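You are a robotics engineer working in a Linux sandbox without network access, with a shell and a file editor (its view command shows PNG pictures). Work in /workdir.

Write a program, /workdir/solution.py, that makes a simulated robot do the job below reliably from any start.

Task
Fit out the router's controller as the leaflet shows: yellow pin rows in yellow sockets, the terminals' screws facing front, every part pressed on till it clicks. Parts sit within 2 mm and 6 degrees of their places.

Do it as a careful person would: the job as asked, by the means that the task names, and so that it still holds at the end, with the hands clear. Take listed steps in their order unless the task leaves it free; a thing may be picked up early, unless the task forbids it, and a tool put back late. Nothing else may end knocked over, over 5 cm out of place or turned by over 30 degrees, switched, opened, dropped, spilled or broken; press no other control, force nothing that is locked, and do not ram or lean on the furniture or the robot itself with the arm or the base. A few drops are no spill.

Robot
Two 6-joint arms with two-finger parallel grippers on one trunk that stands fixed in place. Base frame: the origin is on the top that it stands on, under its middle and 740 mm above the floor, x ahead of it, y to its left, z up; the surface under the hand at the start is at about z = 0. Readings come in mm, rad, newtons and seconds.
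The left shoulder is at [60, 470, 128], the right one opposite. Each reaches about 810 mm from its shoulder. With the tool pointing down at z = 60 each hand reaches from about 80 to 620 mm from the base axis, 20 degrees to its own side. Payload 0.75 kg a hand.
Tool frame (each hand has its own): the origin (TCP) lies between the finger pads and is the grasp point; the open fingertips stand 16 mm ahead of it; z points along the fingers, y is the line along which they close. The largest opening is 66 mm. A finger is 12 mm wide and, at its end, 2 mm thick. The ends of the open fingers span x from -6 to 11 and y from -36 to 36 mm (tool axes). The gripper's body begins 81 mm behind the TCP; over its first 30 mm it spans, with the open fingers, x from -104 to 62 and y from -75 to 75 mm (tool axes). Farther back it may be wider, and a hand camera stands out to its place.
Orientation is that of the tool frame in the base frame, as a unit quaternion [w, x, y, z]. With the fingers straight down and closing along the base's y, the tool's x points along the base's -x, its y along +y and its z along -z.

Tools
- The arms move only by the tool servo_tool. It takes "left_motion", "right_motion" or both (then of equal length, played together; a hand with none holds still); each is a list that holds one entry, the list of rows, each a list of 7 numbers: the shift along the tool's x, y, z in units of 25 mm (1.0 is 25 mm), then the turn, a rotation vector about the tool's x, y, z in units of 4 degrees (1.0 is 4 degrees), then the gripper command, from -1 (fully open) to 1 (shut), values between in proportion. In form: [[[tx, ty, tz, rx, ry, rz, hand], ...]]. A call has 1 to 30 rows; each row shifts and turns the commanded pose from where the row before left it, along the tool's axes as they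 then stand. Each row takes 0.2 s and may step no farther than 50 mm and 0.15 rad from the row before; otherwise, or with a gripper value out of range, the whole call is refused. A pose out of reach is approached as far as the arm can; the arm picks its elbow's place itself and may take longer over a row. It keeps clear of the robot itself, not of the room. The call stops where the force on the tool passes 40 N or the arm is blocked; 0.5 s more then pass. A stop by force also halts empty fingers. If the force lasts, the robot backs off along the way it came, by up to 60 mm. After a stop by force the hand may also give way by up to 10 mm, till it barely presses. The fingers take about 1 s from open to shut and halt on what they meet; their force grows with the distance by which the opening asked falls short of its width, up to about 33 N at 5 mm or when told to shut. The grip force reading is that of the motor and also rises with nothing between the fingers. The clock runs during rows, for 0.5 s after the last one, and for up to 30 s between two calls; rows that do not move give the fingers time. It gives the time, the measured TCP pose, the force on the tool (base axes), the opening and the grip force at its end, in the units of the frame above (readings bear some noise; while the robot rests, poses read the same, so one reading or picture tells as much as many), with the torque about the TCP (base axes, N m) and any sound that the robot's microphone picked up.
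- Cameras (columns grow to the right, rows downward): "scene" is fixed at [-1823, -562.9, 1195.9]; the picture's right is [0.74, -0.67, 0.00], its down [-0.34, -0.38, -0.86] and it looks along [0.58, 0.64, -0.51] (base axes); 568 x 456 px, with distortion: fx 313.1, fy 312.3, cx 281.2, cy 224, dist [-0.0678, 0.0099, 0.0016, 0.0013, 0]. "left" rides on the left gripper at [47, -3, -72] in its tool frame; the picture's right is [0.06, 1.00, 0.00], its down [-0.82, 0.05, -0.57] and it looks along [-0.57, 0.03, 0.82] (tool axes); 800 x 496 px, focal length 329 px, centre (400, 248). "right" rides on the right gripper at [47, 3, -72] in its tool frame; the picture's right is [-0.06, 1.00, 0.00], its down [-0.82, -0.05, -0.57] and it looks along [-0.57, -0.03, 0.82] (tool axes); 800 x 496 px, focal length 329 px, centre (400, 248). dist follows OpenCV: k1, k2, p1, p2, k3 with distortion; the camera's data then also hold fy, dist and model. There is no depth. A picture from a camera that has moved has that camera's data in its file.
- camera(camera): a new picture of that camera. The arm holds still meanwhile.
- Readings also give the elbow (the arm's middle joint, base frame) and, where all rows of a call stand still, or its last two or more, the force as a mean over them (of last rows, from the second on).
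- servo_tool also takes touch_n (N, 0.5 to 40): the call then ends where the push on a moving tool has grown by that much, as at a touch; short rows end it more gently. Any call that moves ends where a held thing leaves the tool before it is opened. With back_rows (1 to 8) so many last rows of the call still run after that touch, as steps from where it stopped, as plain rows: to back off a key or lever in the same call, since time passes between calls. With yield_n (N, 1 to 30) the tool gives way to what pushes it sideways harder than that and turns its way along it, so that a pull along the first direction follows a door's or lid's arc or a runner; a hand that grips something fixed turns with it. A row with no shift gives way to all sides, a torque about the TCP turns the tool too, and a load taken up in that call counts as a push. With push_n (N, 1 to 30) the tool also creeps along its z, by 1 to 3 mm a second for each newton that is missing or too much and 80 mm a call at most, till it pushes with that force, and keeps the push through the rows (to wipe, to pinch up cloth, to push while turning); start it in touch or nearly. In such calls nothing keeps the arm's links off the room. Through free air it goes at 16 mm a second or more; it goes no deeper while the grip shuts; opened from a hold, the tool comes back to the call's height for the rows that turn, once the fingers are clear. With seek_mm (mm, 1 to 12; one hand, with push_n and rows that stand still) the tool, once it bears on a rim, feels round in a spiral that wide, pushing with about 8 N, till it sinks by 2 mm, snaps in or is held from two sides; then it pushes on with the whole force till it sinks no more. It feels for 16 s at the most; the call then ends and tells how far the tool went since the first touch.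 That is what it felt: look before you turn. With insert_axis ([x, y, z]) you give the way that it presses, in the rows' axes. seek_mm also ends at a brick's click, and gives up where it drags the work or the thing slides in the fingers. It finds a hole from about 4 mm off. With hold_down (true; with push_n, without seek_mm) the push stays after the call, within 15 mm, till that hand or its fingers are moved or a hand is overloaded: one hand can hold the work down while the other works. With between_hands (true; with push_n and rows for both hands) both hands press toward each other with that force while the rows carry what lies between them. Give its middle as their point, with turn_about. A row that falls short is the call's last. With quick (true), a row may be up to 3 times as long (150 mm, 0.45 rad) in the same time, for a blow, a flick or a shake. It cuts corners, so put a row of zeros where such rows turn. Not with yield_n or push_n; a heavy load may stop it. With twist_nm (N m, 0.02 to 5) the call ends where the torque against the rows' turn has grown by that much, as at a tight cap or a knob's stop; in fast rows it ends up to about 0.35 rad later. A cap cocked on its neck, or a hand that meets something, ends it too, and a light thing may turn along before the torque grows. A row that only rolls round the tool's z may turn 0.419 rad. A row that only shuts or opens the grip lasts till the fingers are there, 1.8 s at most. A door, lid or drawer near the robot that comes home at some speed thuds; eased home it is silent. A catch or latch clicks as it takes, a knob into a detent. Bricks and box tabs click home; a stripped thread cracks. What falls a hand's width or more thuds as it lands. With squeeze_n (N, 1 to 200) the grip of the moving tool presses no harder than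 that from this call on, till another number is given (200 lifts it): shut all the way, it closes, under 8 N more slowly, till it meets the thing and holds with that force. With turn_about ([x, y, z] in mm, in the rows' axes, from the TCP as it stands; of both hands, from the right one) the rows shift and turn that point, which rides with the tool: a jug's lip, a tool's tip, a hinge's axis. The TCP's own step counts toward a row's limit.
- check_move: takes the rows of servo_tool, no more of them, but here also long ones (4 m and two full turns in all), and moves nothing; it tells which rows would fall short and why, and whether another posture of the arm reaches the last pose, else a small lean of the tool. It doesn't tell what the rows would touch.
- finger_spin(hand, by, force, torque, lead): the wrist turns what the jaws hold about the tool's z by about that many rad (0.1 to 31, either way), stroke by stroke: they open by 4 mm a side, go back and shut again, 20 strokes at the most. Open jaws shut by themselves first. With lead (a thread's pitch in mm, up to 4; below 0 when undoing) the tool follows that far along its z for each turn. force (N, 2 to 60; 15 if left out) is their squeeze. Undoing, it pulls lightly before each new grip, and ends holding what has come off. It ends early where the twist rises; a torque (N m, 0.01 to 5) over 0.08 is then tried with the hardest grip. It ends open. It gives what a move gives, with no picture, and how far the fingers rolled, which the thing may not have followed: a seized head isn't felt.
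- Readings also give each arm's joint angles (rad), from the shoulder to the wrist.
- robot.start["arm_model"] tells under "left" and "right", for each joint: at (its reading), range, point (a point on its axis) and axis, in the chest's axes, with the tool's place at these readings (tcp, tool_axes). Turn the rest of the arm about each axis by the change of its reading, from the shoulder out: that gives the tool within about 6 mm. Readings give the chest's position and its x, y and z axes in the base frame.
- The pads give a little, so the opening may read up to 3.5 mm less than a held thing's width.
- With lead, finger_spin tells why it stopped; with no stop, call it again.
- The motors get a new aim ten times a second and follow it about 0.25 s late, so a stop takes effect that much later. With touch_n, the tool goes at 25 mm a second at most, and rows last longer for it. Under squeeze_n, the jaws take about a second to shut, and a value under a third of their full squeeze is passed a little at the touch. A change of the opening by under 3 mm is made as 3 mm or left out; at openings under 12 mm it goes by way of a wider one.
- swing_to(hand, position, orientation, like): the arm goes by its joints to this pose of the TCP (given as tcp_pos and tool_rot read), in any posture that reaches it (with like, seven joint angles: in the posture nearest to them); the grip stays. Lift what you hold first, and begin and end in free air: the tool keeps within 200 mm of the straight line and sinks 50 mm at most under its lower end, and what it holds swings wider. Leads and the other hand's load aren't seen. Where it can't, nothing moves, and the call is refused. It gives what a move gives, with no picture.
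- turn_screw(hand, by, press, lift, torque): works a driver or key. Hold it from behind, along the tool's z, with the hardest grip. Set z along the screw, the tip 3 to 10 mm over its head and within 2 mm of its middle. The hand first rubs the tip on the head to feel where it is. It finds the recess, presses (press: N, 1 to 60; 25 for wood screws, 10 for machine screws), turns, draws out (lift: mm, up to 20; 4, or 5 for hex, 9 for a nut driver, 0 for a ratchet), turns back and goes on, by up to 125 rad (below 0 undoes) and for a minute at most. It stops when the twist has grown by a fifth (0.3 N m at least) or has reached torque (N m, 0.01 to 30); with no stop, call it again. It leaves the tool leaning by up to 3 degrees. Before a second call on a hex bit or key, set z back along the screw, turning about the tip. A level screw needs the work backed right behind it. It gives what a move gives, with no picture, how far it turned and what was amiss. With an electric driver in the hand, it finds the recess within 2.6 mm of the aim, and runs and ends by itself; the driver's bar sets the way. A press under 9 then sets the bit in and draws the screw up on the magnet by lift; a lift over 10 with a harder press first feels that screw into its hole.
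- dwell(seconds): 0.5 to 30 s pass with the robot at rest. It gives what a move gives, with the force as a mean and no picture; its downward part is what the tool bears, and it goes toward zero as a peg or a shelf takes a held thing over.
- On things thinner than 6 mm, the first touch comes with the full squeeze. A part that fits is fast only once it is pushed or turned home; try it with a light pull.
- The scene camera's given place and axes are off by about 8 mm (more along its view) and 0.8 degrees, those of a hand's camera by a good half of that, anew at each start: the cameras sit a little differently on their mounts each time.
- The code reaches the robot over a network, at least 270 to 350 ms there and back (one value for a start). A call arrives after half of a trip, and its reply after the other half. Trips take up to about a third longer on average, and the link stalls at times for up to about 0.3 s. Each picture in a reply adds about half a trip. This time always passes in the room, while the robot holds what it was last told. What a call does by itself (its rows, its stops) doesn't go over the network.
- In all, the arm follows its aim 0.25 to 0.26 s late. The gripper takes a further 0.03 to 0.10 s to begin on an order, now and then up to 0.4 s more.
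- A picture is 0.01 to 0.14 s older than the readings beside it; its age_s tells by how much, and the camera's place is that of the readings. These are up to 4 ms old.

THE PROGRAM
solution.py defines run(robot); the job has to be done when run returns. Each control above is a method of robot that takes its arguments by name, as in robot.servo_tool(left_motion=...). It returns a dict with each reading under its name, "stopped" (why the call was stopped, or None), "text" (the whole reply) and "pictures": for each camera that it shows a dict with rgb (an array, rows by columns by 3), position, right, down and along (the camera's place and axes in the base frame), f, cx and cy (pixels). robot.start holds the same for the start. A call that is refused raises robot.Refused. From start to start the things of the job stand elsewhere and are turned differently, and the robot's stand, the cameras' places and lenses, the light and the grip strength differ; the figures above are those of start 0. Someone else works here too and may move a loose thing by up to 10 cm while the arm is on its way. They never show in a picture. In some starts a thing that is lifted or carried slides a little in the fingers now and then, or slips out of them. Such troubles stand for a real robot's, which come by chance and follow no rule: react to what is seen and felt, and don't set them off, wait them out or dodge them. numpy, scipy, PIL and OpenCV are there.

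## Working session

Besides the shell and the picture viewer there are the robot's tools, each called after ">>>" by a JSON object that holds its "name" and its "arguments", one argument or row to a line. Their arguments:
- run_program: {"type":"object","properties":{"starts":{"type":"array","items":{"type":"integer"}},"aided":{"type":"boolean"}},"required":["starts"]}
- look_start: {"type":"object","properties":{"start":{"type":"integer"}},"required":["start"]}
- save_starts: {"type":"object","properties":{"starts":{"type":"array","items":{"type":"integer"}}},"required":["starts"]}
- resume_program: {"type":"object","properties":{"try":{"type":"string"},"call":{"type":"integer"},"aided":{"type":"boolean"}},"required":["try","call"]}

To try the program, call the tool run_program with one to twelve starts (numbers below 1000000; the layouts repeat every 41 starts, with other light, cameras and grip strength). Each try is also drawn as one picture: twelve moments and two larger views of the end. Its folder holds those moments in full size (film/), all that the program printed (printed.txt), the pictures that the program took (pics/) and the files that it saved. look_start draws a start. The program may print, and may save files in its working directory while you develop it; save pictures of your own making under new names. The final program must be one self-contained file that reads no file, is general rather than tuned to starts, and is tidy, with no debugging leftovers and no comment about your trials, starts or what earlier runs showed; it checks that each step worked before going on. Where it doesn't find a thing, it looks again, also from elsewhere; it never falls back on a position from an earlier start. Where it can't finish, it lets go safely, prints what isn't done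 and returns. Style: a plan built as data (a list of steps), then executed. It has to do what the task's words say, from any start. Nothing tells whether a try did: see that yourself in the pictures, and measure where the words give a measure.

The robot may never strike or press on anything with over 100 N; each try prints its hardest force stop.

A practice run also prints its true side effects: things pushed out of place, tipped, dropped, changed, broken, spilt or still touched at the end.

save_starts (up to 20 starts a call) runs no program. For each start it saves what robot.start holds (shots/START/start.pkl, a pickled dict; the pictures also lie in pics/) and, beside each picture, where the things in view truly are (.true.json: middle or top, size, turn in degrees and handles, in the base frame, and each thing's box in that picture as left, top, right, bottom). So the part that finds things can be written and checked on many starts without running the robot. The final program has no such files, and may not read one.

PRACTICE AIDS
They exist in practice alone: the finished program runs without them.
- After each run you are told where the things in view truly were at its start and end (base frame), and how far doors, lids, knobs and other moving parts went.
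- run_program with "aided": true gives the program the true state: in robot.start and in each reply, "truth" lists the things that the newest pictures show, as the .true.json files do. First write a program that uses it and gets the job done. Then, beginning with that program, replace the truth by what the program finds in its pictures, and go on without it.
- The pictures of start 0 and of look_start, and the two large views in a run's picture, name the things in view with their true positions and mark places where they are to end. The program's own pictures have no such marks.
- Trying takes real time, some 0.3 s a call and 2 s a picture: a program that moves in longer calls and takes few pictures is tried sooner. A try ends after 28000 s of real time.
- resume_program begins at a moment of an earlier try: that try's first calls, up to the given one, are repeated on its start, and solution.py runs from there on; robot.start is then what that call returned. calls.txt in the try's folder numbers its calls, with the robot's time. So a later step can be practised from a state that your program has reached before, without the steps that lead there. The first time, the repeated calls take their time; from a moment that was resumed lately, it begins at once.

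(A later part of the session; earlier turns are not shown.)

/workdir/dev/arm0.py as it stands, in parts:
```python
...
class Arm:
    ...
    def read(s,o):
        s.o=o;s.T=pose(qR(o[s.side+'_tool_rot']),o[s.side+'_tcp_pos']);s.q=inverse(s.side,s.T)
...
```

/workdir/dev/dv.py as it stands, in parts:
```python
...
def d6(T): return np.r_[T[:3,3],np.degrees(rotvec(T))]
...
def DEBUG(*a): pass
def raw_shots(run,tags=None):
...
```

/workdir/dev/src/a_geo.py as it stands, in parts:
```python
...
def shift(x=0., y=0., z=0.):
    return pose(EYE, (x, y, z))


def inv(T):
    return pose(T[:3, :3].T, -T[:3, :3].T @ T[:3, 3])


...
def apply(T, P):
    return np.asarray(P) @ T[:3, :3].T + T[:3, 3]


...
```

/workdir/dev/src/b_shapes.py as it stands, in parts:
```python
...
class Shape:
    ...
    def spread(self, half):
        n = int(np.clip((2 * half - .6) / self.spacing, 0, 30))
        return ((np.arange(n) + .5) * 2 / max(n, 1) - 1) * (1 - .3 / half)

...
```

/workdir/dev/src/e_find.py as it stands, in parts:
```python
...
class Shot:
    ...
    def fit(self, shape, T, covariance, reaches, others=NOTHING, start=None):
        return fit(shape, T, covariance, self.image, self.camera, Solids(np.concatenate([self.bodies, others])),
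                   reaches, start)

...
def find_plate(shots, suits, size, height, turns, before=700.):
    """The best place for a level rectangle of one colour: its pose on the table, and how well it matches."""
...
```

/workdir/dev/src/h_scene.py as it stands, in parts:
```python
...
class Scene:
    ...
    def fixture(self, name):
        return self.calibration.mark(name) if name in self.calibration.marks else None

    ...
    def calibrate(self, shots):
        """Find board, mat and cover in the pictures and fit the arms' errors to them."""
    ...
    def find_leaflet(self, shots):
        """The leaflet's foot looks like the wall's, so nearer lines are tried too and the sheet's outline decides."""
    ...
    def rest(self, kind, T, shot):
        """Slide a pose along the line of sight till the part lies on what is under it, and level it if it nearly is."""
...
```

```bash
cd /workdir/dev; cat src/d_models.py src/e_find.py src/f_search.py src/g_calibration.py
```

```text
# ---------------------------------------------------------------- the kit (board frame: x away from the robot, y left)

def board_pieces():
    pieces = [box('board', 0, 0, 123.9, 189.9, 4.4, 10), box('teal', 0, 0, 133.5, 199.4, 0, 4.4),
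              box('teal', 0, 0, 59.3, 228, 0, 2.5), box('black', -5, -41, 6.3, 21.1, 10, 18.1),
              box('metal', -5, -74, 11.8, 11.8, 10, 21.5), disc('metal', -5, -74, 4.45, 21.5, 44.9),
              disc('metal', -5, -74, 3, 44.9, 57.6)]
    for y in (46, 0, -46):
        pieces += [box('yellow', 34, y + 6.35, 23, 4.1, 10, 18.1), box('black', 34, y - 6.35, 23, 4.1, 10, 18.1),
                   disc('metal', 34, y, 2.85, 10, 15.9)]
    for side, colour in ((-1, 'yellow'), (1, 'black')):
        pieces += [box(colour, -5 + side * 7.62, 8, 4.1, 40.8, 10, 18.1),
                   box('black', -5, 66 + side * 7.62, 15.3, 4.1, 10, 18.1)]
        for x in (-21, 53):
            pieces += [disc('gold', x, side * 91, 3.9, 10, 41.2), disc('gold', x, side * 91, 2.1, 41.2, 47.1)]
    for y, long, colour in ((68, 24.35, 'green'), (24, 24.35, 'green'), (-20, 24.35, 'green'), (-66, 18.35, 'orange')):
        pieces.append(box(colour, -55.2, y, 1.8, long, 10, 18.6))
        for side in (-1, 1):
            pieces += [box(colour, -50, y + side * (long / 2 - .9), 12.2, 1.8, 10, 18.6),
                       box(colour, -44.8, y + side * (long / 4 + 1.03), 1.8, long / 2 - 2.06, 10, 18.6)]
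    return pieces


def pin_rows(along, spacing, length, top, colours):
    """Two headers with their pins, running along x or y."""
    pieces = []
    for side, colour in zip((1, -1), colours):
        for material, long, wide, z in ((colour, length, 2.55, (6.1, top)), ('pins', length - 1.7, .8, (0, 6.1))):
            pieces.append(box(material, 0, side * spacing, long, wide, *z) if along == 'x'
                          else box(material, side * spacing, 0, wide, long, *z))
    return pieces


def driver_pieces():
    return (pin_rows('x', 6.35, 20.1, 8.6, ('yellow', 'black'))
            + [box('purple', 0, 0, 20.25, 15.3, 8.6, 10.17), box('yellow', 0, 7.1, 20.1, 1.1, 10.17, 10.5),
               box('metal', 0, 0, 14.2, 11.1, 10.17, 13.2), box('black', 0, 0, 13, 10.9, 13.2, 21.85)]
            + [box('metal', i * 3.23, 0, 1.28, 11.1, 13.2, 21.96) for i in range(-2, 3)])


def module_pieces():
    return (pin_rows('y', 7.62, 38.1, 8.8, ('black', 'yellow'))
            + [box('red', 0, 0, 17.9, 44.2, 8.8, 10.27), box('yellow', -8.1, 0, 1.8, 38.1, 10.27, 10.95),
               box('metal', 0, -4.4, 13.1, 23.2, 10.27, 15.9), box('metal', 0, 18.1, 7.35, 8, 10.27, 14.4)])


def relay_pieces():
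    return pin_rows('x', 7.62, 12.6, 9.3, ('black', 'black')) + [box('blue', 0, 0, 15.5, 19.6, 9.3, 23.95)]


def fuse_pieces():
    return ([box('yellow', 0, 0, 3.3, 19, 6.6, 16.85), box('yellow', 0, 0, 4.7, 18.9, 16.85, 19)]
            + [box('metal', 0, side * 4.6, .5, 5.3, 0, 6.6) for side in (-1, 1)])


def terminal_pieces(colour, length, screws):
    pieces = [box(colour, 0, 0, 11.85, length, 8.25, 21.85), box(colour, 0, 0, 7.6, length - 2.85, 0, 8.25),
              box(colour, 2.7, 0, 5.4, 2.3, 0, 8.25)]
    for y in screws:
        pieces += [box('black', 0, y, 4.2, 3.2, 21.8, 21.9), box('screw', -5.95, y, .3, 2.7, 13.8, 16.5)]
    return pieces


def cover_pieces():
    pieces = [box('cream', 0, 0, 87.9, 195.9, 0, 3), disc('hole', 0, 0, 16.9, 2.9, 3.05),
              disc('hole', -21, -74, 5.1, 2.9, 3.05)]
    for side in (-1, 1):
        pieces += [box('cream', side * 21.9, 0, 2.8, 46.6, 3, 14.9), box('cream', 0, side * 21.9, 46.6, 2.8, 3, 14.9)]
        pieces += [disc('hole', x, side * 91, 2.25, 2.9, 3.05) for x in (-37, 37)]
    return pieces


class Kind:
    """One sort of part: its shape, the boxes it may be gripped on and the boxes it fills.

    It is spotted by a patch of its colours of at least the given area (mm2); vivid is how well its colours
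    stand out at best. twins are the turns about its upright axis after which it fits its place as well.
    """

    def __init__(self, name, pieces, colours, area, vivid, pads, hull, twins=(0,), stands=False):
        self.name, self.colours, self.area, self.vivid, self.stands = name, colours, area, vivid, stands
        self.shape = Shape(pieces, max(1.2, np.max([piece[5:] for piece in pieces]) / 33))
        self.pads = [(axis, block(*extents)) for axes, extents in pads for axis in axes]
        self.hull = np.array([block(*extents) for extents in hull])
        self.twins = [pose(rz(a)) for a in twins]


def slab(length, width, bottom, top, y=0.):
    return (-length / 2, length / 2), (y - width / 2, y + width / 2), (bottom, top)


def terminal(name, colour, length, screws):
    body = slab(12, length, 8.2, 22)
    return Kind(name, terminal_pieces(colour, length, screws), (colour,), 70, .7, [((0, 1), body)],
                [body, slab(10.8, length - 2.85, 0, 8.2)])


HEATSINK, DRIVER_PCB = slab(14.2, 11.1, 10.2, 22), slab(20.3, 15.3, 6.1, 10.2)
CAN, MODULE_PCB = slab(13.1, 23.2, 10.3, 16, -4.4), slab(18, 44.3, 6.1, 10.3)
RELAY_BODY, FUSE_BODY, COLLAR = slab(15.6, 19.7, 9.2, 24), slab(4.7, 19, 6.6, 19), slab(46.6, 46.6, 3, 15)
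FAN_BODY, KNOB_BODY = slab(40, 40, 0, 28), slab(20, 20, 0, 18)
KINDS = {kind.name: kind for kind in [
    Kind('module', module_pieces(), ('red',), 60, .4, [((0,), CAN), ((0, 1), MODULE_PCB)],
         [CAN, MODULE_PCB, slab(7.4, 8, 10.3, 14.4, 18.1), slab(16, 36.4, 0, 6.1)]),
    Kind('knob', [disc('red', 0, 0, 10, 0, 17.8)], ('red',), 100, .7, [((0,), KNOB_BODY)], [KNOB_BODY], range(0, 360, 20), True),
    Kind('relay', relay_pieces(), ('blue',), 90, .6, [((0, 1), RELAY_BODY)], [RELAY_BODY, slab(12.6, 17.8, 0, 9.2)], (0, 180)),
    terminal('motor terminal', 'green', 22.7, (-7.58, -2.53, 2.53, 7.58)),
    terminal('power terminal', 'orange', 16.9, (-3.53, 3.53)),
    Kind('fuse', fuse_pieces(), ('yellow',), 90, .6, [((0, 1), FUSE_BODY)], [FUSE_BODY, slab(1, 14.5, 0, 6.6)], (0, 180)),
    Kind('driver', driver_pieces(), ('purple', 'yellow', 'gold'), 25, .3, [((0, 1), HEATSINK), ((0, 1), DRIVER_PCB)],
         [HEATSINK, DRIVER_PCB, slab(18.6, 13.5, 0, 6.1)]),
    Kind('fan', [box('black', 0, 0, 39.7, 39.7, 0, 27.7), disc('cream', 0, 0, 7.7, 27.6, 27.8)], ('black',), 500, .4,
         [((0, 1), FAN_BODY)], [FAN_BODY], (0, 90, 180, 270), True),
    Kind('cover', cover_pieces(), ('cream',), 3000, .45, [((0, 1), COLLAR)], [COLLAR, slab(88, 196, 0, 3)], stands=True),
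]}

BOARD = Shape(board_pieces(), 2.)
MAT = Shape([box('mat', 0, 0, 170, 190, 0, 10), box('black', 0, -63, 7, 22, 10, 17)], 4.)
SHEET = Shape([box('cream', 0, 0, 1, 420, 0, 297)], 8.)
SHEET_LEAN = pose(ry(27))


# ---------------------------------------------------------------- finding things in a picture

class Shot:
    """A picture from one hand's camera, with that arm's joint readings."""

    def __init__(self, side, q, opening, rgb):
        self.side, self.q, self.opening, self.rgb = side, q, opening, rgb
        self.image = self.index = self.tool = self.camera = self.bodies = self.hidden = None

    def develop(self, grey):
        self.image = cv2.GaussianBlur(self.rgb.astype(np.float32) * (128 / grey).astype(np.float32), (0, 0), .6)
        self.index = colour_index(self.image)

    def place(self, tool, mount, others=NOTHING):
        """Set where the picture was taken from, and which bodies besides the fingers stand in the view."""
        self.tool, self.camera = tool, tool @ mount
        self.bodies = np.concatenate([apply(tool, finger_outline(self.opening)), others])
        self.hidden = self.covered(self.bodies, 1).astype(np.uint8)

    def fit(self, shape, T, covariance, reaches, others=NOTHING, start=None):
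        return fit(shape, T, covariance, self.image, self.camera, Solids(np.concatenate([self.bodies, others])),
                   reaches, start)

    def pixels(self, points):
        return project(apply(inv(self.camera), points))

    def ground(self, pixels, height):
        """Where the sight lines through these pixels meet a level plane."""
        rays = sight_lines(np.asarray(pixels, float)) @ self.camera[:3, :3].T
        return self.camera[:3, 3] + rays * (height - self.camera[2, 3]) / np.minimum(rays[..., 2:], -.05)

    def covered(self, corners, grow=0):
        """Mask of the pixels that these bodies cover."""
        mask = np.zeros((HEIGHT, WIDTH), np.uint8)
        for body in apply(inv(self.camera), np.reshape(corners, (-1, 8, 3))):
            front, behind = body[body[:, 2] > 3], body[body[:, 2] <= 3]
            if len(front):
                cuts = [a + (b - a) * (a[2] - 3) / (a[2] - b[2]) for a in front for b in behind]
                outline = np.clip(project(np.array([*front, *cuts])), -2e4, 2e4).round().astype(np.int32)
                cv2.fillConvexPoly(mask, cv2.convexHull(outline), 1)
        return cv2.dilate(mask, np.ones((2 * grow + 1, 2 * grow + 1), np.uint8)) > 0


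def find_plate(shots, suits, size, height, turns, before=700.):
    """The best place for a level rectangle of one colour: its pose on the table, and how well it matches."""
    pitch, corner = 4., np.array([-100., -600.])
    grid = np.stack(np.meshgrid(np.arange(200), np.arange(300), indexing='ij'), -1) * pitch + corner
    total, count = 0, 0
    for shot in shots:
        points = apply(inv(shot.camera), np.dstack([grid, np.full(grid.shape[:2], height)]))
        at = project(points)
        seen = in_frame(at) & (points[..., 2] > 20) & (sample(shot.hidden, at, cv2.INTER_NEAREST) == 0)
        total, count = total + (2 * sample(cv2.blur(suits[shot.index], (3, 3)), at) - 1) * seen, count + seen
    plan = (total / np.maximum(count, 1)).astype(np.float32)
    reach = int(norm(np.array(size)) / 2 / pitch) + 6
    cells = np.stack(np.meshgrid(*[np.arange(-reach, reach + 1)] * 2, indexing='ij'), -1) * pitch
    best = (-1., None)
    for turn in turns:
        outside = (np.abs(cells @ rz(turn)[:2, :2]) - np.array(size) / 2).max(2)
        inner, ring = outside < 0, (outside > 0) & (outside < 20)
        score = cv2.filter2D(plan, -1, (inner * 1. - ring) / (inner.sum() + ring.sum()), borderType=cv2.BORDER_CONSTANT)
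        score[grid[..., 0] > before] = -.5
        cell = np.unravel_index(score.argmax(), score.shape)
        if score[cell] > best[0]:
            best = (float(score[cell]), pose(rz(turn), (*grid[cell], 0)))
    return best[::-1]


def sweep(shape, shot, centre, turns, span, cells, keep):
    """Try the shape's colours in each of the given turns around a point: the best few distinct poses."""
    eye = shot.camera[:3, 3]
    far, z = norm(centre - eye), unit(centre - eye)
    x = unit(np.cross(shot.camera[:3, 1], z))
    axes = np.array([x, np.cross(z, x), z])
    pitch = shape.radius / cells
    extra = int(span / pitch) + 1

    def rays(n):
        g = np.arange(-n, n + 1) * pitch / far
        return np.dstack([*np.meshgrid(g, g), np.ones((2 * n + 1, 2 * n + 1))]) @ axes

    at = shot.pixels(eye + far * cv2.resize(rays(cells + extra), None, fx=2, fy=2))
    index, materials = colour_index(sample(shot.image, at)), np.unique(shape.material[:-1])
    seen = in_frame(at, 0) & (sample(shot.hidden, at, cv2.INTER_NEAREST) == 0)
    maps = np.array([cv2.resize(MERIT[m][index] * seen, None, fx=.5, fy=.5, interpolation=cv2.INTER_AREA)
                     for m in materials])
    windows = np.lib.stride_tricks.sliding_window_view(maps, (2 * cells + 1,) * 2, axis=(1, 2))
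    windows = windows.transpose(1, 2, 0, 3, 4).reshape((2 * extra + 1) ** 2, -1)
    lines = rays(cells).reshape(-1, 3)
    labels = np.array([shape.material[shape.cast(shape.middle - far * z @ R, lines @ R)[1]] for R in turns])
    scores = (labels[:, None] == materials[:, None]).reshape(len(turns), -1).astype(np.float32) @ windows.T
    found = []
    for i in np.argsort(-scores.max(1)):
        if len(found) < keep and all(np.trace(turns[i].T @ T[:3, :3]) < 2.9 for T in found):
            down, across = np.array(divmod(scores[i].argmax(), 2 * extra + 1)) - extra
            found.append(pose(turns[i], centre + (across * axes[0] + down * axes[1]) * pitch - turns[i] @ shape.middle))
    return found


def painted(shape, T, shot, pixels):
    """The material that the shape shows at these pixels, -1 beside it."""
    view = inv(T) @ shot.camera
    return shape.material[shape.cast(view[:3, 3], sight_lines(pixels) @ view[:3, :3].T)[1]]


def patch(shape, T, shot):
    """Pixels around the shape, the colour of each (-1 where it is out of sight) and the area that each stands for."""
    at = np.clip(shot.pixels(apply(T, shape.points)), -400, 1200)
    low, high = at.min(0).astype(int), at.max(0).astype(int) + 2
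    stride = 1 + int((high - low).max() / 110)
    pixels = np.mgrid[low[0]:high[0]:stride, low[1]:high[1]:stride].reshape(2, -1).T
    u, v = np.clip(pixels, 0, [WIDTH - 1, HEIGHT - 1]).T
    return pixels, np.where(in_frame(pixels, 0) & (shot.hidden[v, u] == 0), shot.index[v, u], -1), stride ** 2


def agreement(shape, T, shot):
    """How well the picture's colours bear the pose out, the area in view (pixels), and its share of the whole."""
    pixels, colours, area = patch(shape, T, shot)
    material = painted(shape, T, shot, pixels)
    on = (material >= 0) & (colours >= 0)
    return MERIT[material[on], colours[on]].sum() * area, on.sum() * area, on.sum() / max((material >= 0).sum(), 1)


def resting_turns(sides, yaw_step):
    """Orientations with a face (sides 1), an edge (2) or a corner (3) downward."""
    turns = []
    for down in np.array(list(np.ndindex(3, 3, 3))) - 1.:
        if np.abs(down).sum() in sides:
            across = unit(np.cross(down, [.3, .5, .81]))
            lying = np.array([across, np.cross(across, unit(down)), -unit(down)])
            turns += [rz(a) @ lying for a in range(0, 360, yaw_step)]
    return np.array(turns)


FLAT, LEANING = resting_turns((1,), 10), resting_turns((2, 3), 15)
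STANDING = np.array([rz(a) for a in range(0, 360, 5)])
NEARBY = np.array([rot(np.radians(7) * (np.array(d) - 2)) for d in np.ndindex(5, 5, 5)])


def lean(T):
    """The smallest turn that would lay one of the thing's faces level."""
    axis = T[:3, np.abs(T[2, :3]).argmax()]
    swing = np.cross(axis * np.sign(axis[2]), UP)
    return unit(swing) * np.arcsin(min(norm(swing), 1))


class Sighting:
    """A part's pose fitted to one picture, and how well the picture bears it out."""

    def __init__(self, kind, shot, T, covariance, start=None, others=NOTHING):
        shape = kind.shape
        self.distance = norm(apply(T, shape.middle) - shot.camera[:3, 3])
        first = int(np.clip(shape.radius * FOCAL / self.distance / 11, 4, 14))
        self.T, self.covariance, edges = shot.fit(shape, T, covariance, (*range(first, 2, -2), 3, 2, 2, 2), others, start)
        merit, area, self.share = agreement(shape, self.T, shot)
        self.score = merit * (1 + .8 * edges)
        self.trust = edges * np.clip(merit / (area + 20) / kind.vivid, 0, 1) * min(.4 + .75 * self.share, 1)


# ---------------------------------------------------------------- calibration

def weight_torques(side, q):
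    """What the arm's own weight loads each joint with (N m)."""
    tool, points, axes = chain(side, q)
    s, e, w = points[[0, 2, 3]]
    masses = np.array([.8, .8, .67])[:, None]
    centres = np.array([s + .68 * (e - s), e + .58 * (w - e), w + 70 * tool[:3, 2] - 15 * tool[:3, 0]])
    beyond = np.arange(6)[:, None] <= [1, 3, 5]
    moments = np.cross(centres - points[:, None], -9.81e-3 * masses * UP)
    return np.einsum('jmk,jk,jm->j', moments, axes, beyond)


class Calibration:
    """Where the hands truly are for given readings, fitted to all sightings of things that lie still on the table.

    Each arm has six joint offsets, six joint sags and a small shift and turn of the hand on the wrist.
    """
    USUAL = np.r_[np.zeros(9), .025, .025, np.zeros(7)]
    SPREAD = np.r_[[.035] * 6, 1e-4, .004, .004, .015, .015, .015, [.6] * 3, [.004] * 3]

    def __init__(self):
        self.terms = {side: self.USUAL.copy() for side in SHOULDER}
        self.marks, self.sightings = {}, []

    def true_joints(self, side, q):
        return q + self.terms[side][:6] + self.terms[side][6:12] * weight_torques(side, q)

    def tool(self, side, q):
        return forward(side, self.true_joints(side, q)) @ step(self.terms[side][12:])

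    def joints(self, side, T):
        """The readings at which the tool truly has this pose, or None."""
        q = inverse(side, T @ inv(step(self.terms[side][12:])))
        if q is None:
            return None
        q = q - self.terms[side][:6]
        return q - self.terms[side][6:12] * weight_torques(side, q)

    def mark(self, name):
        x, y, turn = self.marks[name]
        return pose(about_z(turn), (x, y, 0))

    def note(self, name, shape, shot, T, covariance):
        self.marks.setdefault(name, np.r_[T[:2, 3], np.arctan2(T[1, 0], T[0, 0])])
        self.sightings.append((name, shape.middle, shot.side, shot.q, weight_torques(shot.side, shot.q),
                               inv(shot.tool) @ T, np.linalg.inv(4 * covariance + spread(.4, .08))))

    def solve(self, rounds=2):
        names = list(self.marks)
        arms = {side: slice(18 * i, 18 * i + 18) for i, side in enumerate(self.terms)}
        marks = {name: slice(36 + 3 * i, 39 + 3 * i) for i, name in enumerate(names)}
        firm = np.r_[self.SPREAD ** -2, self.SPREAD ** -2, np.full(3 * len(names), 1e-4)]
        for _ in range(rounds):
            H = np.diag(firm)
            b = firm * np.concatenate([self.USUAL - x for x in self.terms.values()] + [np.zeros(3 * len(names))])
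            for name, middle, side, q, load, relative, weight in self.sightings:
                terms = self.terms[side]
                tool, points, axes = chain(side, q + terms[:6] + terms[6:12] * load)
                seen, R = tool @ step(terms[12:]) @ relative, tool[:3, :3].T
                miss, at = offset(seen, self.mark(name), middle), apply(seen, middle)
                by_joint = np.c_[np.cross(axes, at - points), axes]
                J = np.zeros((len(b), 6))
                J[arms[side]] = np.r_[by_joint, by_joint * load[:, None], np.c_[R, 0 * R],
                                      np.c_[np.cross(R, at - tool[:3, 3]), R]]
                J[marks[name]] = -np.eye(6)[[0, 1, 5]]
                weighted = J @ weight / (1 + np.sqrt(miss @ weight @ miss) / 4)
                H, b = H + weighted @ J.T, b - weighted @ miss
            change = np.linalg.solve(H, b)
            for side in arms:
                self.terms[side] += change[arms[side]]
            for name in marks:
                self.marks[name] += change[marks[name]]
```

```bash
cd /workdir/dev; cat src/h_scene.py; cat arm0.py rec.py dv.py lv.py t22.py t23.py t24.py
```

```text
# ---------------------------------------------------------------- what lies on the table

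PLATES = {'board': (BOARD, 'board', (124, 190), 10, range(-12, 13, 4)),
          'mat': (MAT, 'mat', (170, 190), 10, range(-12, 13, 4)),
          'cover': (KINDS['cover'].shape, 'cream', (88, 196), 3, range(0, 180, 5))}
BOARD_HULL = np.concatenate([BOARD.corners[:-20], [block(*slab(12.2, 24.4, 10, 18.6, y)) + [-50, 0, 0] for y in (68, 24, -20, -66)]])
LEAFLET_HULL = np.array([[[x, y, z] for z, xs in ((0, (0, 193)), (266, (134, 140))) for x in xs for y in (-211, 211)]], float)


class Part:
    def __init__(self, kind, sighting):
        self.kind, self.seated, self.facing = kind, False, 0.
        self.T = self.covariance = self.distance = self.trust = None
        self.update(sighting)

    def update(self, sighting):
        self.T, self.covariance, self.distance = sighting.T, sighting.covariance, sighting.distance
        self.trust = sighting.trust

    @property
    def centre(self):
        return apply(self.T, self.kind.shape.middle)

    @property
    def hull(self):
        return apply(self.T, self.kind.hull)


class Scene:
    """The fixtures and the parts, as the pictures have shown them."""

    def __init__(self):
        self.calibration = Calibration()
        self.mounts, self.greys, self.parts = {}, {}, []
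        self.leaflet = None

    def fixture(self, name):
        return self.calibration.mark(name) if name in self.calibration.marks else None

    def obstacles(self, *without):
        bodies = [apply(T, hull) for T, hull in ((self.fixture('board'), BOARD_HULL), (self.fixture('mat'), MAT.corners),
                                                 (self.leaflet, LEAFLET_HULL)) if T is not None]
        return np.concatenate([NOTHING] + bodies + [part.hull for part in self.parts if part not in without])

    def ground(self, point):
        for name, half in (('board', (62, 95)), ('mat', (85, 95))):
            T = self.fixture(name)
            if T is not None and (np.abs(apply(inv(T), point)[:2]) < half).all():
                return 10.
        return 0.

    def place(self, shot, others=NOTHING):
        shot.place(self.calibration.tool(shot.side, shot.q), self.mounts[shot.side], others)

    def sight(self, name, shot, T, covariance, reaches):
        """Fit a flat thing to a picture and, if it is borne out, let it improve the calibration."""
        shape = PLATES[name][0]
        others = np.concatenate([NOTHING] + [part.hull for part in self.parts if part.kind.shape is not shape])
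        fits = [shot.fit(shape, T @ pose(rz(a)), covariance, reaches, others) for a in ((0, 180) if name == 'cover' else (0,))]
        T, covariance, edges = max(fits, key=lambda found: found[2])
        if edges < .5 or np.trace(covariance[:3, :3]) > 2:
            return None
        self.calibration.note(name, shape, shot, T, covariance)
        return T

    def calibrate(self, shots):
        """Find board, mat and cover in the pictures and fit the arms' errors to them."""
        self.calibration.sightings.clear()
        for shot in shots:
            self.place(shot)
            for name, (_, colour, size, height, turns) in PLATES.items():
                T, score = find_plate([shot], SUITS[MATERIAL[colour]], size, height, turns)
                if score > (.55 if name == 'cover' else .3):
                    self.sight(name, shot, T, spread(15, 3), (12, 12, 9, 7, 5, 3, 2, 2))
        for _ in range(2):
            self.calibration.solve(6)
            self.calibration.sightings.clear()
            for shot in shots:
                self.place(shot)
                for name in list(self.calibration.marks):
                    self.sight(name, shot, self.fixture(name), spread(8, 2), (9, 6, 4, 3, 2, 2))
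        self.calibration.solve(4)
        for shot in shots:
            self.place(shot)

    def find_leaflet(self, shots):
        """The leaflet's foot looks like the wall's, so nearer lines are tried too and the sheet's outline decides."""
        paper = np.maximum(SUITS[MATERIAL['cream']], 1 - GROUND)
        found, before = [], 700.
        for _ in range(3):
            T, score = find_plate(shots, paper, (36, 420), 0, range(-24, 25, 2), before)
            T = T @ shift(-18) @ SHEET_LEAN
            before = T[0, 3] - 40
            for reach in (9, 6, 4):
                for shot in shots:
                    T = shot.fit(SHEET, T, spread([3, 3, .1], [.03, .03, .8]), (reach,))[0]
            edges = [shot.fit(SHEET, T, spread(4, 1), (8, 5, 3, 2))[2] for shot in shots]
            found.append((score * np.mean(np.sort(edges)[-3:]), T @ inv(SHEET_LEAN)))
        self.leaflet = max(found, key=lambda pair: pair[0])[1]

    def rest(self, kind, T, shot):
        """Slide a pose along the line of sight till the part lies on what is under it, and level it if it nearly is."""
        middle = kind.shape.middle
        if kind.stands or norm(lean(T)) < .25:
            T = nudge(T, np.r_[0, 0, 0, lean(T)], apply(T, middle))
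        ray = apply(T, middle) - shot.camera[:3, 3]
        lowest = apply(T, kind.hull)[..., 2].min()
        raised, low = (shift(*(ray * (height - lowest) / min(ray[2], -20))) @ T for height in (10, 0))
        return raised if self.ground(apply(raised, middle)) else low

    def locate(self, kind, shot, centre, former=None, effort=1):
        """Search a picture for a part's pose near a point; with more effort, also around the runners-up."""
        shape, found = kind.shape, []

        def weigh(starts):
            for T in starts:
                seen = Sighting(kind, shot, self.rest(kind, T, shot), spread(3, 2 if kind.stands else 7), T)
                seen.score *= 1 - .15 * np.clip((np.degrees(norm(lean(seen.T))) - 12) / 8, 0, 1) - .04 * (seen.T[2, 2] < -.9)
                found.append(seen)
            return max(found, key=lambda seen: seen.score)

        starts = [] if former is None else [former]
        if kind.stands:
            best = weigh(starts + sweep(shape, shot, centre, STANDING, 16, 24 if kind.name == 'cover' else 12, 5))
            return weigh([best.T, best.T @ pose(rz(180))])
        best = weigh(starts + sweep(shape, shot, centre, FLAT, 14, 12, 6) + sweep(shape, shot, centre, LEANING, 14, 12, 1 + 2 * effort))
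        tried = []
        for _ in range(effort):
            fresh = [seen for seen in found if all(gap(seen.T, T)[1] > 12 for T in tried)]
            if not fresh or (tried and best.trust > .7):
                break
            tried.append(max(fresh, key=lambda seen: seen.score).T)
            best = weigh(sweep(shape, shot, apply(tried[-1], shape.middle), NEARBY @ tried[-1][:3, :3], 4, 17, 3))
        return best

    def spots(self, kind, shot, masked):
        """Where patches of a part's colours lie that nothing known accounts for."""
        mask = np.isin(LIKELIEST[shot.index], [MATERIAL[colour] for colour in kind.colours]) & ~masked
        count, labels = cv2.connectedComponents(cv2.dilate(mask.astype(np.uint8), np.ones((5, 5), np.uint8)))
        areas, us, vs = (np.bincount(labels[mask], weights, count) for weights in (None, columns, rows))
        found = []
        for i in np.flatnonzero(areas > 12):
            pixel = np.array([us[i], vs[i]]) / areas[i]
            point = shot.ground(pixel, self.ground(shot.ground(pixel, 20)) + (14 if kind.stands else 9))
            far = norm(point - shot.camera[:3, 3])
            size = areas[i] * (far / FOCAL) ** 2
            if kind.area < size < 5 * kind.shape.radius ** 2 and -40 < point[0] < 660 and abs(point[1]) < 500 and far < 520:
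                found.append(point)
        return found

    def board_mask(self, shot, kind):
        """The pixels where the board itself has a part's colours."""
        alike = {'black': list(COLOURS), 'green': ['teal'], 'red': ['orange']}.get(kind.colours[0], [])
        alike += ['gold', 'yellow', 'orange'] * bool({'yellow', 'orange'} & set(kind.colours)) + list(kind.colours)
        pieces = np.isin(BOARD.material[:-1], [MATERIAL[m] for m in alike])
        pieces &= (BOARD.half[:, 0] < 25) | (kind.colours[0] == 'black')
        return shot.covered(apply(self.fixture('board'), BOARD.corners[pieces]), 4)

    def notice(self, shot):
        """Add the parts that a picture shows for the first time, or better than before."""
        fixed = shot.covered(np.concatenate([apply(self.leaflet, LEAFLET_HULL), STAND]), 3) | (shot.hidden > 0)
        for kind in KINDS.values():
            known = [body for part in self.parts if part.trust > .65 for body in part.hull]
            for point in self.spots(kind, shot, fixed | self.board_mask(shot, kind) | shot.covered(known, 4)):
                part = Part(kind, self.locate(kind, shot, point))
                DEBUG(shot, part)
                rivals = [other for other in self.parts if norm(other.centre - part.centre) < 13 + 7 * (other.kind is kind)]
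                if part.trust > max([.15] + [other.trust for other in rivals]):
                    self.parts = [other for other in self.parts if other not in rivals] + [part]

BIAS=np.array([0,-4.5,-1.5,0,0,0])*1e-3
BAND=np.array([3.5,17,10.5,5,5,4])*1e-3
SIGN={'left':np.array([-1,1,1,-1,1,-1.]),'right':np.ones(6)}
def qR(q): return Rotation.from_quat([q[1],q[2],q[3],q[0]]).as_matrix()
class Arm:
    def __init__(s,robot,side):
        s.r=robot;s.side=side;s.read(robot.start);s.cmd=s.q.copy();s.g=-1.
    def read(s,o):
        s.o=o;s.T=pose(qR(o[s.side+'_tool_rot']),o[s.side+'_tcp_pos']);s.q=inverse(s.side,s.T)
    def swing(s,T):
        q=inverse(s.side,T);x,y,z,w=Rotation.from_matrix(T[:3,:3]).as_quat();like=np.insert(q*SIGN[s.side],2,0)
        o=s.r.swing_to(hand=s.side,position=T[:3,3].tolist(),orientation=[w,x,y,z],like=like.tolist());s.cmd=q;s.read(o);return o
    def rows(s,qs):
        out=[];A=forward(s.side,s.cmd)
        for q in qs:
            B=forward(s.side,q);d,a=gap(A,B);n=int(max(1,np.ceil(d/49),np.ceil(a/8.5)))
            for i in range(n):
                C=blend(A,B,1/(n-i));x=unstep(inv(A)@C);A=C
                out.append([*(x[:3]/25).tolist(),*(x[3:]/np.radians(4)).tolist(),s.g])
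        return out
    def send(s,qs,wait=0,**k):
        rows=s.rows(qs)+[[0.]*6+[s.g]]*wait
        while rows:
            o=s.r.servo_tool(**{s.side+'_motion':[rows[:30]]},**k);rows=rows[30:]
            bad=o['stopped'] or any('out of reach' in key for key in o)
            if bad: print('!!',o['text']);break
        s.read(o);s.cmd=s.q.copy() if bad else qs[-1];note(cmd=s.cmd,q=s.q,side=s.side);return o
    def path(s,qs,**k):
        out=[];prev=s.q;off=s.cmd-s.q
        for q in qs:
            d=q-prev;m=np.abs(d)>.0007;off=np.where(m,BIAS+BAND*np.sign(d),off);out.append(q+off);prev=q
        return s.send(out,**k)
    def joint(s,T,**k):
        q=inverse(s.side,T);n=1
        while True:
            qs=[s.q+(q-s.q)*(i+1)/n for i in range(n)];Ts=[s.T]+[forward(s.side,x) for x in qs]
            g=np.array([gap(a,b) for a,b in zip(Ts,Ts[1:])]).max(0);m=max(g[0]/42,g[1]/7.6)
            if m<=1: break
            n=int(np.ceil(n*m))
        return s.path(qs,**k)
    def line(s,T,mm=40,**k):
        d,a=gap(s.T,T);n=int(max(1,np.ceil(d/mm),np.ceil(a/7.5)))
        return s.path([inverse(s.side,blend(s.T,T,(i+1)/n)) for i in range(n)],**k)
    def grip(s,mm,**k):
        s.g=float(1-mm/33);return s.send([s.cmd],**k)
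    def pic(s,tag=''):
        o=s.r.camera(camera=s.side);LOG[-1].update(tag=tag,side=s.side,last=s.o);return o
def ok(side,T):
    q=inverse(side,T);return q is not None and (q>LOW+.1).all() and (q<HIGH-[.1,.1,.1,.5,.2,.1]).all()
def view(target,yaw,tilt,dist,back=22,roll=0):
    R=rz(yaw)@ry(-tilt)@rx(roll)@DOWN;d=R@np.array([-np.sin(np.radians(back)),0,np.cos(np.radians(back))])
    return pose(R,np.array(target,float)-d*dist-R@[47,0,-72])

# ---- dev recorder
import pickle, time
LOG=[]
class Rec:
    def __init__(s,robot): s.r=robot; s.start=robot.start; s.Refused=robot.Refused; LOG.append(dict(kind='start',o={k:v for k,v in robot.start.items() if k!='pictures'}))
    def __getattr__(s,n):
        f=getattr(s.r,n)
        def g(**k):
            t=time.time(); o=f(**k); LOG.append(dict(kind=n,args=k,o=o,real=time.time()-t)); return o
        return g
def note(**k): LOG.append(dict(kind='note',**k))
def save(): pickle.dump(LOG,open('log.pkl','wb'))
import sys,pickle,glob,time
for f in sorted(glob.glob('/workdir/dev/src/[a-w]_*.py')): exec(compile(open(f).read(),f,'exec'))
from lv import load,rgb,tile
np.set_printoptions(precision=2,suppress=True,linewidth=200)
def qR(q): return Rotation.from_quat([q[1],q[2],q[3],q[0]]).as_matrix()
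def tcp(o,side): return pose(qR(o[side+'_tool_rot']),o[side+'_tcp_pos'])
def d6(T): return np.r_[T[:3,3],np.degrees(rotvec(T))]
def pic(e): return e['pic'] if 'pic' in e else list(e['o']['pictures'].values())[0]
def bgr(im,g=1): return (255*np.clip(im[:,:,::-1]/255,0,1)**g).astype(np.uint8)
NOB=Solids([])
def draw(im,items,camera,sc=4,pad=10,blockers=NOB,g=.8,txt='',crop=True):
    E=[visible_edges(sh,T,camera,blockers,clear=.4)[1] for sh,T in items];uv=np.concatenate(E)
    if crop:
        sh,T=items[0];p=project(apply(inv(camera)@T,sh.points));c=(p.min(0)+p.max(0))/2;r=np.ptp(p,axis=0).max()/2+pad if crop is True else crop
        if sc is None: sc=130/r
        x0,y0=c-r;n=int(2*r*sc);o=cv2.warpAffine(bgr(im,g),np.array([[sc,0,-x0*sc],[0,sc,-y0*sc]]),(n,n),flags=cv2.INTER_CUBIC)
    else: x0=y0=0;o=cv2.warpAffine(bgr(im,g),np.array([[sc,0,0.],[0,sc,0]]),(int(800*sc),int(496*sc)),flags=cv2.INTER_LINEAR)
    for u,v in (uv-[x0,y0])*sc: cv2.circle(o,(int(round(u)),int(round(v))),0 if sc<2.5 else 1,(255,255,0),-1)
    cv2.putText(o,txt,(3,14),0,.45,(0,255,255),1);return o
def out(name,ims,cols): cv2.imwrite(f'/tmp/v/{name}.png',tile(ims,cols))
def session(run):
    "shots of a log, with mounts from the fingers"
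    L=load(run);S=[];mounts={}
    for side in ('left','right'):
        P=[(i,e) for i,e in enumerate(L) if e['kind']=='camera' and e['side']==side]
        I=[rgb(e)[::-1,::-1] for i,e in P[:5]];g=table_grey(I);M=inv(tcp(P[0][1]['last'],side))@camera_pose(pic(P[0][1]))
        M=NOMINAL[side]
        im=cv2.GaussianBlur((np.max(I,0)*128./g).astype(np.float32),(0,0),.6);m,C,q=fit_fingers(im,M,P[0][1]['last'][side+'_opening']);mounts[side]=(m,C)
        for i,e in P:
            s=Shot(side,inverse(side,camera_pose(pic(e))@inv(M)),e['last'][side+'_opening'],rgb(e)[::-1,::-1]);s.develop(g);s.place(forward(side,s.q),m);s.i=i;s.e=e;s.grey=g;S.append(s)
    return S,mounts
NOMINAL={'right':pose(square_up(np.array([[.0598,.8166,-.5741],[-.9982,.0489,-.0345],[0,.5751,.8181]])),(47.3,2.8,-71.9)),'left':pose(square_up(np.array([[-.0579,.8157,-.5756],[-.9983,-.0476,.0331],[0,.5765,.8171]])),(47.3,-3.0,-71.4))}
def DEBUG(*a): pass
def raw_shots(run,tags=None):
    L=load(run);S=[];sc=Scene()
    for side in ('left','right'):
        P=[(i,e) for i,e in enumerate(L) if e['kind']=='camera' and e['side']==side]
        I=[rgb(e)[::-1,::-1] for i,e in P[:5]];g=table_grey(I);M=NOMINAL[side]
        im=cv2.GaussianBlur((np.max(I,0)*128./g).astype(np.float32),(0,0),.6);m,C,q=fit_fingers(im,M,P[0][1]['last'][side+'_opening']);sc.mounts[side]=m
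        for i,e in P:
            if tags and e['tag'] not in tags: continue
            s=Shot(side,inverse(side,camera_pose(pic(e))@inv(M)),e['last'][side+'_opening'],rgb(e)[::-1,::-1]);s.develop(g);s.i=i;s.e=e;S.append(s)
    truth={}
    for e in L:
        if e['kind']=='camera' and e['tag']=='survey':
            for t in e['o']['truth']:
                if abs(t['centre'][1])<490: truth[tuple(t['centre'])]=t
    return sc,S,list(truth.values())
#!/usr/bin/env python3
# lv.py run out scale cols sel[:x0,y0,x1,y1[:gamma]] ...  sel = log index, or tag name (all with the tag)
import sys,cv2,numpy as np,pickle,glob
def tile(ims,cols):
    H=max(i.shape[0] for i in ims);W=max(i.shape[1] for i in ims)
    o=np.zeros(((len(ims)+cols-1)//cols*H,cols*W,3),np.uint8)
    for k,i in enumerate(ims): o[k//cols*H:k//cols*H+i.shape[0],k%cols*W:k%cols*W+i.shape[1]]=i
    return o
def load(r): return pickle.load(open(glob.glob(f'/workdir/runs/{r}*/log.pkl')[0],'rb'))
def rgb(e): return e['pic']['rgb'] if 'pic' in e else list(e['o']['pictures'].values())[0]['rgb']
if __name__=='__main__':
    L=load(sys.argv[1]);sc=float(sys.argv[3]);cols=int(sys.argv[4]);ims=[]
    for a in sys.argv[5:]:
      sel,*c=a.split(':')
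      for i in ([int(sel)] if sel.isdigit() else [i for i,e in enumerate(L) if e['kind']=='camera' and (e.get('tag')==sel or sel=='all')]):
        im=rgb(L[i])[::-1,::-1,::-1].copy()
        if len(c)>1: im=(255*(im/255.)**float(c[1])).astype(np.uint8)
        if c and c[0]:
            x0,y0,x1,y1=map(int,c[0].split(','));im=im[y0:y1,x0:x1]
        im=cv2.resize(im,None,fx=sc,fy=sc,interpolation=cv2.INTER_CUBIC if sc>=1 else cv2.INTER_AREA)
        cv2.putText(im,f"{i} {L[i].get('tag','')}",(4,20),0,.55,(0,255,255),1)
        ims.append(im)
    cv2.imwrite('/tmp/v/'+sys.argv[2]+'.png',tile(ims,cols))
from dv import *
import dv
LOGD=[];dv.DEBUG=lambda shot,p:LOGD.append((shot.i,p))
for s in map(int,sys.argv[1:]):
    sc,S,truth=raw_shots(f'007_start{s}',['survey']);t0=time.time();sc.calibrate(S);t1=time.time();sc.find_leaflet(S);t2=time.time()
    lt=[t for t in truth if 'leaflet' in t['name']][0];print(s,len(sc.calibration.sightings),'leaflet',(apply(sc.leaflet,[96.5,0,133])-lt['centre']).round(),round(d6(sc.leaflet)[5]-lt['yaw']-90,1),'times',round(t1-t0,1),round(t2-t1,1),end=' ')
    LOGD.clear()
    for sh in S: sc.notice(sh)
    print('notice',round(time.time()-t2,1),len(LOGD));g=[];f=[]
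    for p in sc.parts:
        c=p.centre;t=min(truth,key=lambda t:norm(c-t['centre']));e=c-t['centre']
        if norm(e)<20 and p.kind.name in t['name']: g.append(f"{p.kind.name[:3]} {p.trust:.2f} {norm(e):.0f}mm {t['tilt']}/{np.degrees(np.arccos(p.T[2,2])):.0f}")
        else: f.append(f"{p.kind.name[:3]} {p.trust:.2f} {c.round()}")
    print('  ',' | '.join(g));print('   false',f)
    print('   missing',[t['name'] for t in truth if 'leaf' not in t['name'] and not any(norm(p.centre-t['centre'])<20 and p.kind.name in t['name'] for p in sc.parts)])
from dv import *
from t17 import crop
NM={'stepper driver':'driver','processor module':'module','speed knob':'knob'}
ims=[]
for s in map(int,sys.argv[2:]):
    sc,S,truth=raw_shots(f'007_start{s}',['survey','part']);sc.calibrate([x for x in S if x.e['tag']=='survey']);r={}
    if 0:
        before=700
        for _ in range(3):
            T,score=find_plate([x for x in S if x.e['tag']=='survey'],'cream',(36,420),0,range(-24,25,2),before);print(d6(T),score);before=T[0,3]-58
    for sh in S:
        if sh.e['tag']!='part': continue
        sc.place(sh);t=sh.e['thing'];k=KINDS[NM.get(t['name'],t['name'])];pts=sc.spots(k,sh,(sh.hidden>0)|sc.board_mask(sh,k));c=min(pts+[np.array(t['centre'])+[0,0,99]],key=lambda p:norm(p-t['centre']))
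        if norm(c-t["centre"])>25: c=np.array(t["centre"])
        p=Part(k,sc.locate(k,sh,c,effort=4));tilt=np.degrees(np.arccos(p.T[2,2]));r.setdefault(k.name[:5],[]).append(f"{p.trust:.2f}/{abs(tilt-t['tilt']):.0f}")
        if abs(tilt-t['tilt'])>8 or p.trust<.6: ims.append(cv2.resize(draw(sh.image,[(k.shape,p.T)],sh.camera,None,txt=f"{s}:{sh.i} {t['tilt']}/{tilt:.0f} q{p.trust:.2f}"),(220,220),interpolation=cv2.INTER_AREA))
    print(s,' | '.join(k+' '+' '.join(v) for k,v in r.items()))
if ims: out('g'+sys.argv[1],ims,6)
from dv import *
for s in (0,2,3,4,5,6):
    sc,S,truth=raw_shots(f'007_start{s}',['survey']);sc.calibrate(S);lt=[t for t in truth if 'leaflet' in t['name']][0];print(s,lt['centre']);sc.find_leaflet(S)
```

View /workdir/start0/pics/000_scene.png

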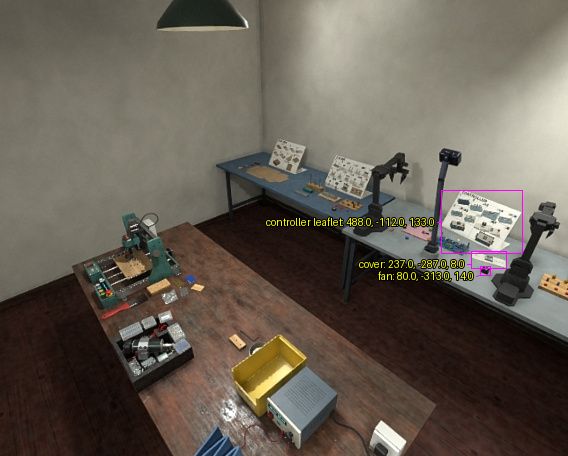

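```bash
cd /workdir/dev; mkdir -p /tmp/v; python3 lv.py 007_start0 a 0.5 4 survey; cat e2.py; cat ../solution.py | head -5; cat base0.py | head -5
```

```text
def axes(z,y):
    z=unit(np.array(z,float));y=np.array(y,float);y=unit(y-z*(y@z));return np.array([np.cross(y,z),y,z]).T
def run(robot):
    robot=Rec(robot);L,R=Arm(robot,'left'),Arm(robot,'right')
    try:
        R.swing(pose(DOWN,(250,-250,280)));L.swing(pose(DOWN,(250,250,280)))
        P=np.array([190,110,130.]);Z=unit(np.array([-.25,1,-.25]))
        R.joint(pose(axes(Z,(1,0,0)),P-[0,200,-80]));print(R.q)
        L.joint(pose(rz(-90)@DOWN,(200,250,290)))
        for roll,w in ((0,40),(45,40),(90,40),(135,40),(-45,40),(-90,40),(-135,40),(-165,40),(-165,0),(0,0),(0,66)):
            T=pose(axes(Z,(1,0,0))@rz(roll),P);print(roll,inverse('right',T))
            R.g=1-w/33;R.joint(T)
            for yaw,tilt in ((-76,8),(-76,28)):
                V=view(P-Z*22,yaw,tilt,190,back=15)
                if not ok('left',V): print('no',inverse('left',V));continue
                L.joint(V);L.pic('other');LOG[-1]['other']=R.o
            L.joint(shift(0,30,30)@V)
        R.pic('own')
    finally: save()
import numpy as np
import cv2
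from scipy.spatial.transform import Rotation

# ---------------------------------------------------------------- geometry (mm, rad)
import numpy as np, time, pickle
from scipy.spatial.transform import Rotation as Rot
def qR(q): return Rot.from_quat([q[1],q[2],q[3],q[0]]).as_matrix()
def Rq(R):
    q=Rot.from_matrix(R).as_quat(); return [float(q[3]),float(q[0]),float(q[1]),float(q[2])]
```

View /tmp/v/a.png

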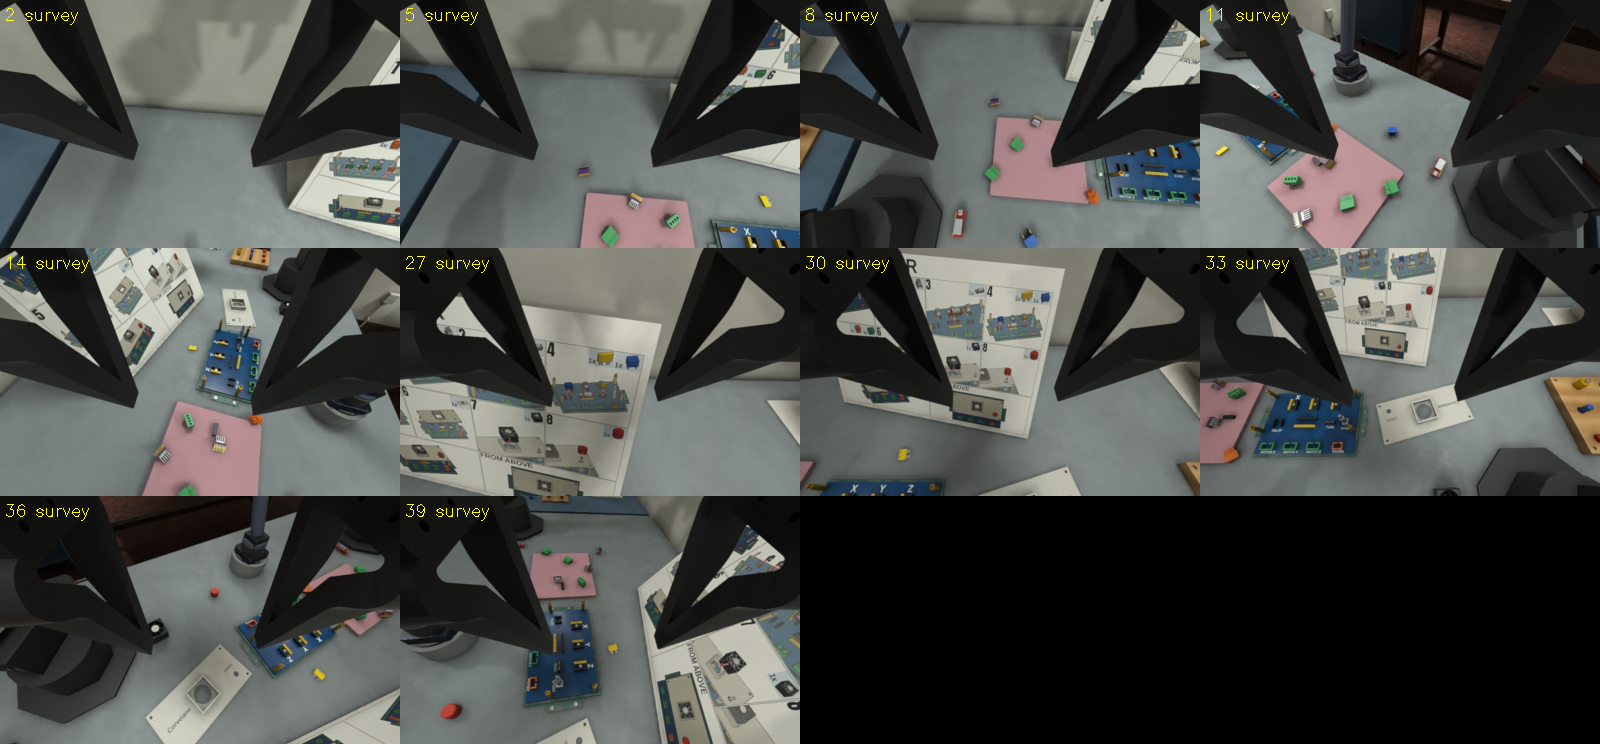

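```bash
cd /workdir/dev; python3 - <<'E'
s=open('src/e_find.py').read()
s=s.replace("def find_plate(shots, suits, size, height, turns, before=700.):","def find_plate(shots, suits, size, height, turns, near=-100., far=700.):")
s=s.replace("        score[grid[..., 0] > before] = -.5\n","        score[(grid[..., 0] < near) | (grid[..., 0] > far)] = -.5\n")
open('src/e_find.py','w').write(s)
s=open('src/h_scene.py').read()
a=s.index("    def find_leaflet");b=s.index("    def rest(")
s=s[:a]+'''    def find_leaflet(self, shots):
        """The leaflet's foot looks like the wall's, so the best line at each distance is tried and the outline decides."""
        paper = np.maximum(SUITS[MATERIAL['cream']], 1 - GROUND)
        found = []
        for near in np.arange(self.fixture('board')[0, 3] + 70, 640, 45):
            T, score = find_plate(shots, paper, (36, 420), 0, range(-24, 25, 2), near, near + 45)
            T = T @ shift(-18) @ SHEET_LEAN
            for reach in (9, 6, 4):
                for shot in shots:
                    T = shot.fit(SHEET, T, spread([3, 3, .1], [.03, .03, .8]), (reach,))[0]
            edges = [shot.fit(SHEET, T, spread(4, 1), (8, 5, 3, 2))[2] for shot in shots]
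            found.append((np.mean(np.sort(edges)[-3:]) + .3 * score, T @ inv(SHEET_LEAN)))
            DEBUG(near, score, found[-1])
        self.leaflet = max(found, key=lambda pair: pair[0])[1]

'''+s[b:]
open('src/h_scene.py','w').write(s)
E
cat > t24.py <<'E'
from dv import *
import dv
dv.DEBUG=lambda n,s,f:print(f'   {n:.0f} {s:.2f} {f[0]:.2f}',d6(f[1])[[0,1,5]].round())
for s in (0,2,3,4,5,6):
    sc,S,truth=raw_shots(f'007_start{s}',['survey']);sc.calibrate(S);lt=[t for t in truth if 'leaflet' in t['name']][0];print(s,lt['centre']);t=time.time();sc.find_leaflet(S);print((apply(sc.leaflet,[96.5,0,133])-lt['centre']).round(),round(d6(sc.leaflet)[5]-lt['yaw']-90,1),time.time()-t)
E
export OMP_NUM_THREADS=1 OPENBLAS_NUM_THREADS=1; python3 t24.py
```

```text
0 [488.0, -112.0, 133.0]
   292 0.31 0.27 [ 272. -355.   16.]
   337 0.22 0.19 [328. 288. -20.]
   382 0.33 0.97 [401. -89. -10.]
   427 0.29 0.72 [411. -31. -10.]
   472 0.18 0.43 [444. 161. -10.]
   517 0.13 0.05 [501. 377. -20.]
   562 0.13 0.16 [572. 217.   4.]
   607 0.11 0.48 [638. 544.   1.]
[9. 7. 0.] 1.4 2.019186496734619
2 [560.0, -71.0, 133.0]
   330 0.20 0.14 [314. 275. -14.]
   375 0.23 0.16 [ 405. -346.   14.]
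   420 0.23 0.17 [ 421. -371.   20.]
   465 0.34 1.00 [459. -77.   2.]
   510 0.15 0.34 [ 482. -338.    7.]
   555 0.12 0.08 [578. 176.  23.]
   600 0.13 0.16 [605. 133.  21.]
[-5. -2.  0.] 0.3 1.8566789627075195
3 [528.0, 5.0, 133.0]
   341 0.23 0.18 [ 334. -245.   -9.]
   386 0.18 0.19 [420. 278.   7.]
   431 0.32 1.01 [439.   3.   2.]
   476 0.15 0.34 [ 449. -279.    3.]
   521 0.11 0.20 [ 508. -333.   23.]
   566 0.09 0.18 [584. 218.  24.]
   611 0.09 0.14 [596. 202.  23.]
[7. 1. 0.] 0.7 1.819990634918213
4 [559.0, -33.0, 133.0]
   337 0.22 0.21 [ 325. -451.   24.]
   382 0.21 0.12 [ 415. -290.   14.]
   427 0.25 0.53 [ 455. -147.   -5.]
   472 0.36 1.00 [466. -23.  -5.]
   517 0.18 0.34 [490. 207.  -7.]
   562 0.13 0.18 [536. 302. -18.]
   607 0.08 0.07 [598. 407.  13.]
[3. 2. 0.] 0.9 1.8782107830047607
5 [600.0, -98.0, 133.0]
   393 0.27 0.23 [ 413. -300.   21.]
   438 0.26 0.21 [ 421. -319.   21.]
   483 0.34 0.98 [514. -89.  -2.]
   528 0.30 0.97 [514. -88.  -2.]
   573 0.15 0.15 [556. 198. -14.]
   618 0.10 0.30 [ 634. -373.   -7.]
[10.  6. -0.] -0.1 1.5699892044067383
6 [584.0, 30.0, 133.0]
   393 0.24 0.35 [424. 305.  -1.]
   438 0.24 0.35 [421. 242.  -2.]
   483 0.35 0.99 [497.  39.  -4.]
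   528 0.25 0.65 [507. 196.  -3.]
   573 0.15 0.27 [559. 342. -17.]
   618 0.14 0.30 [ 629. -207.  -14.]
[10.  3.  0.] 0.2 1.484468698501587
```

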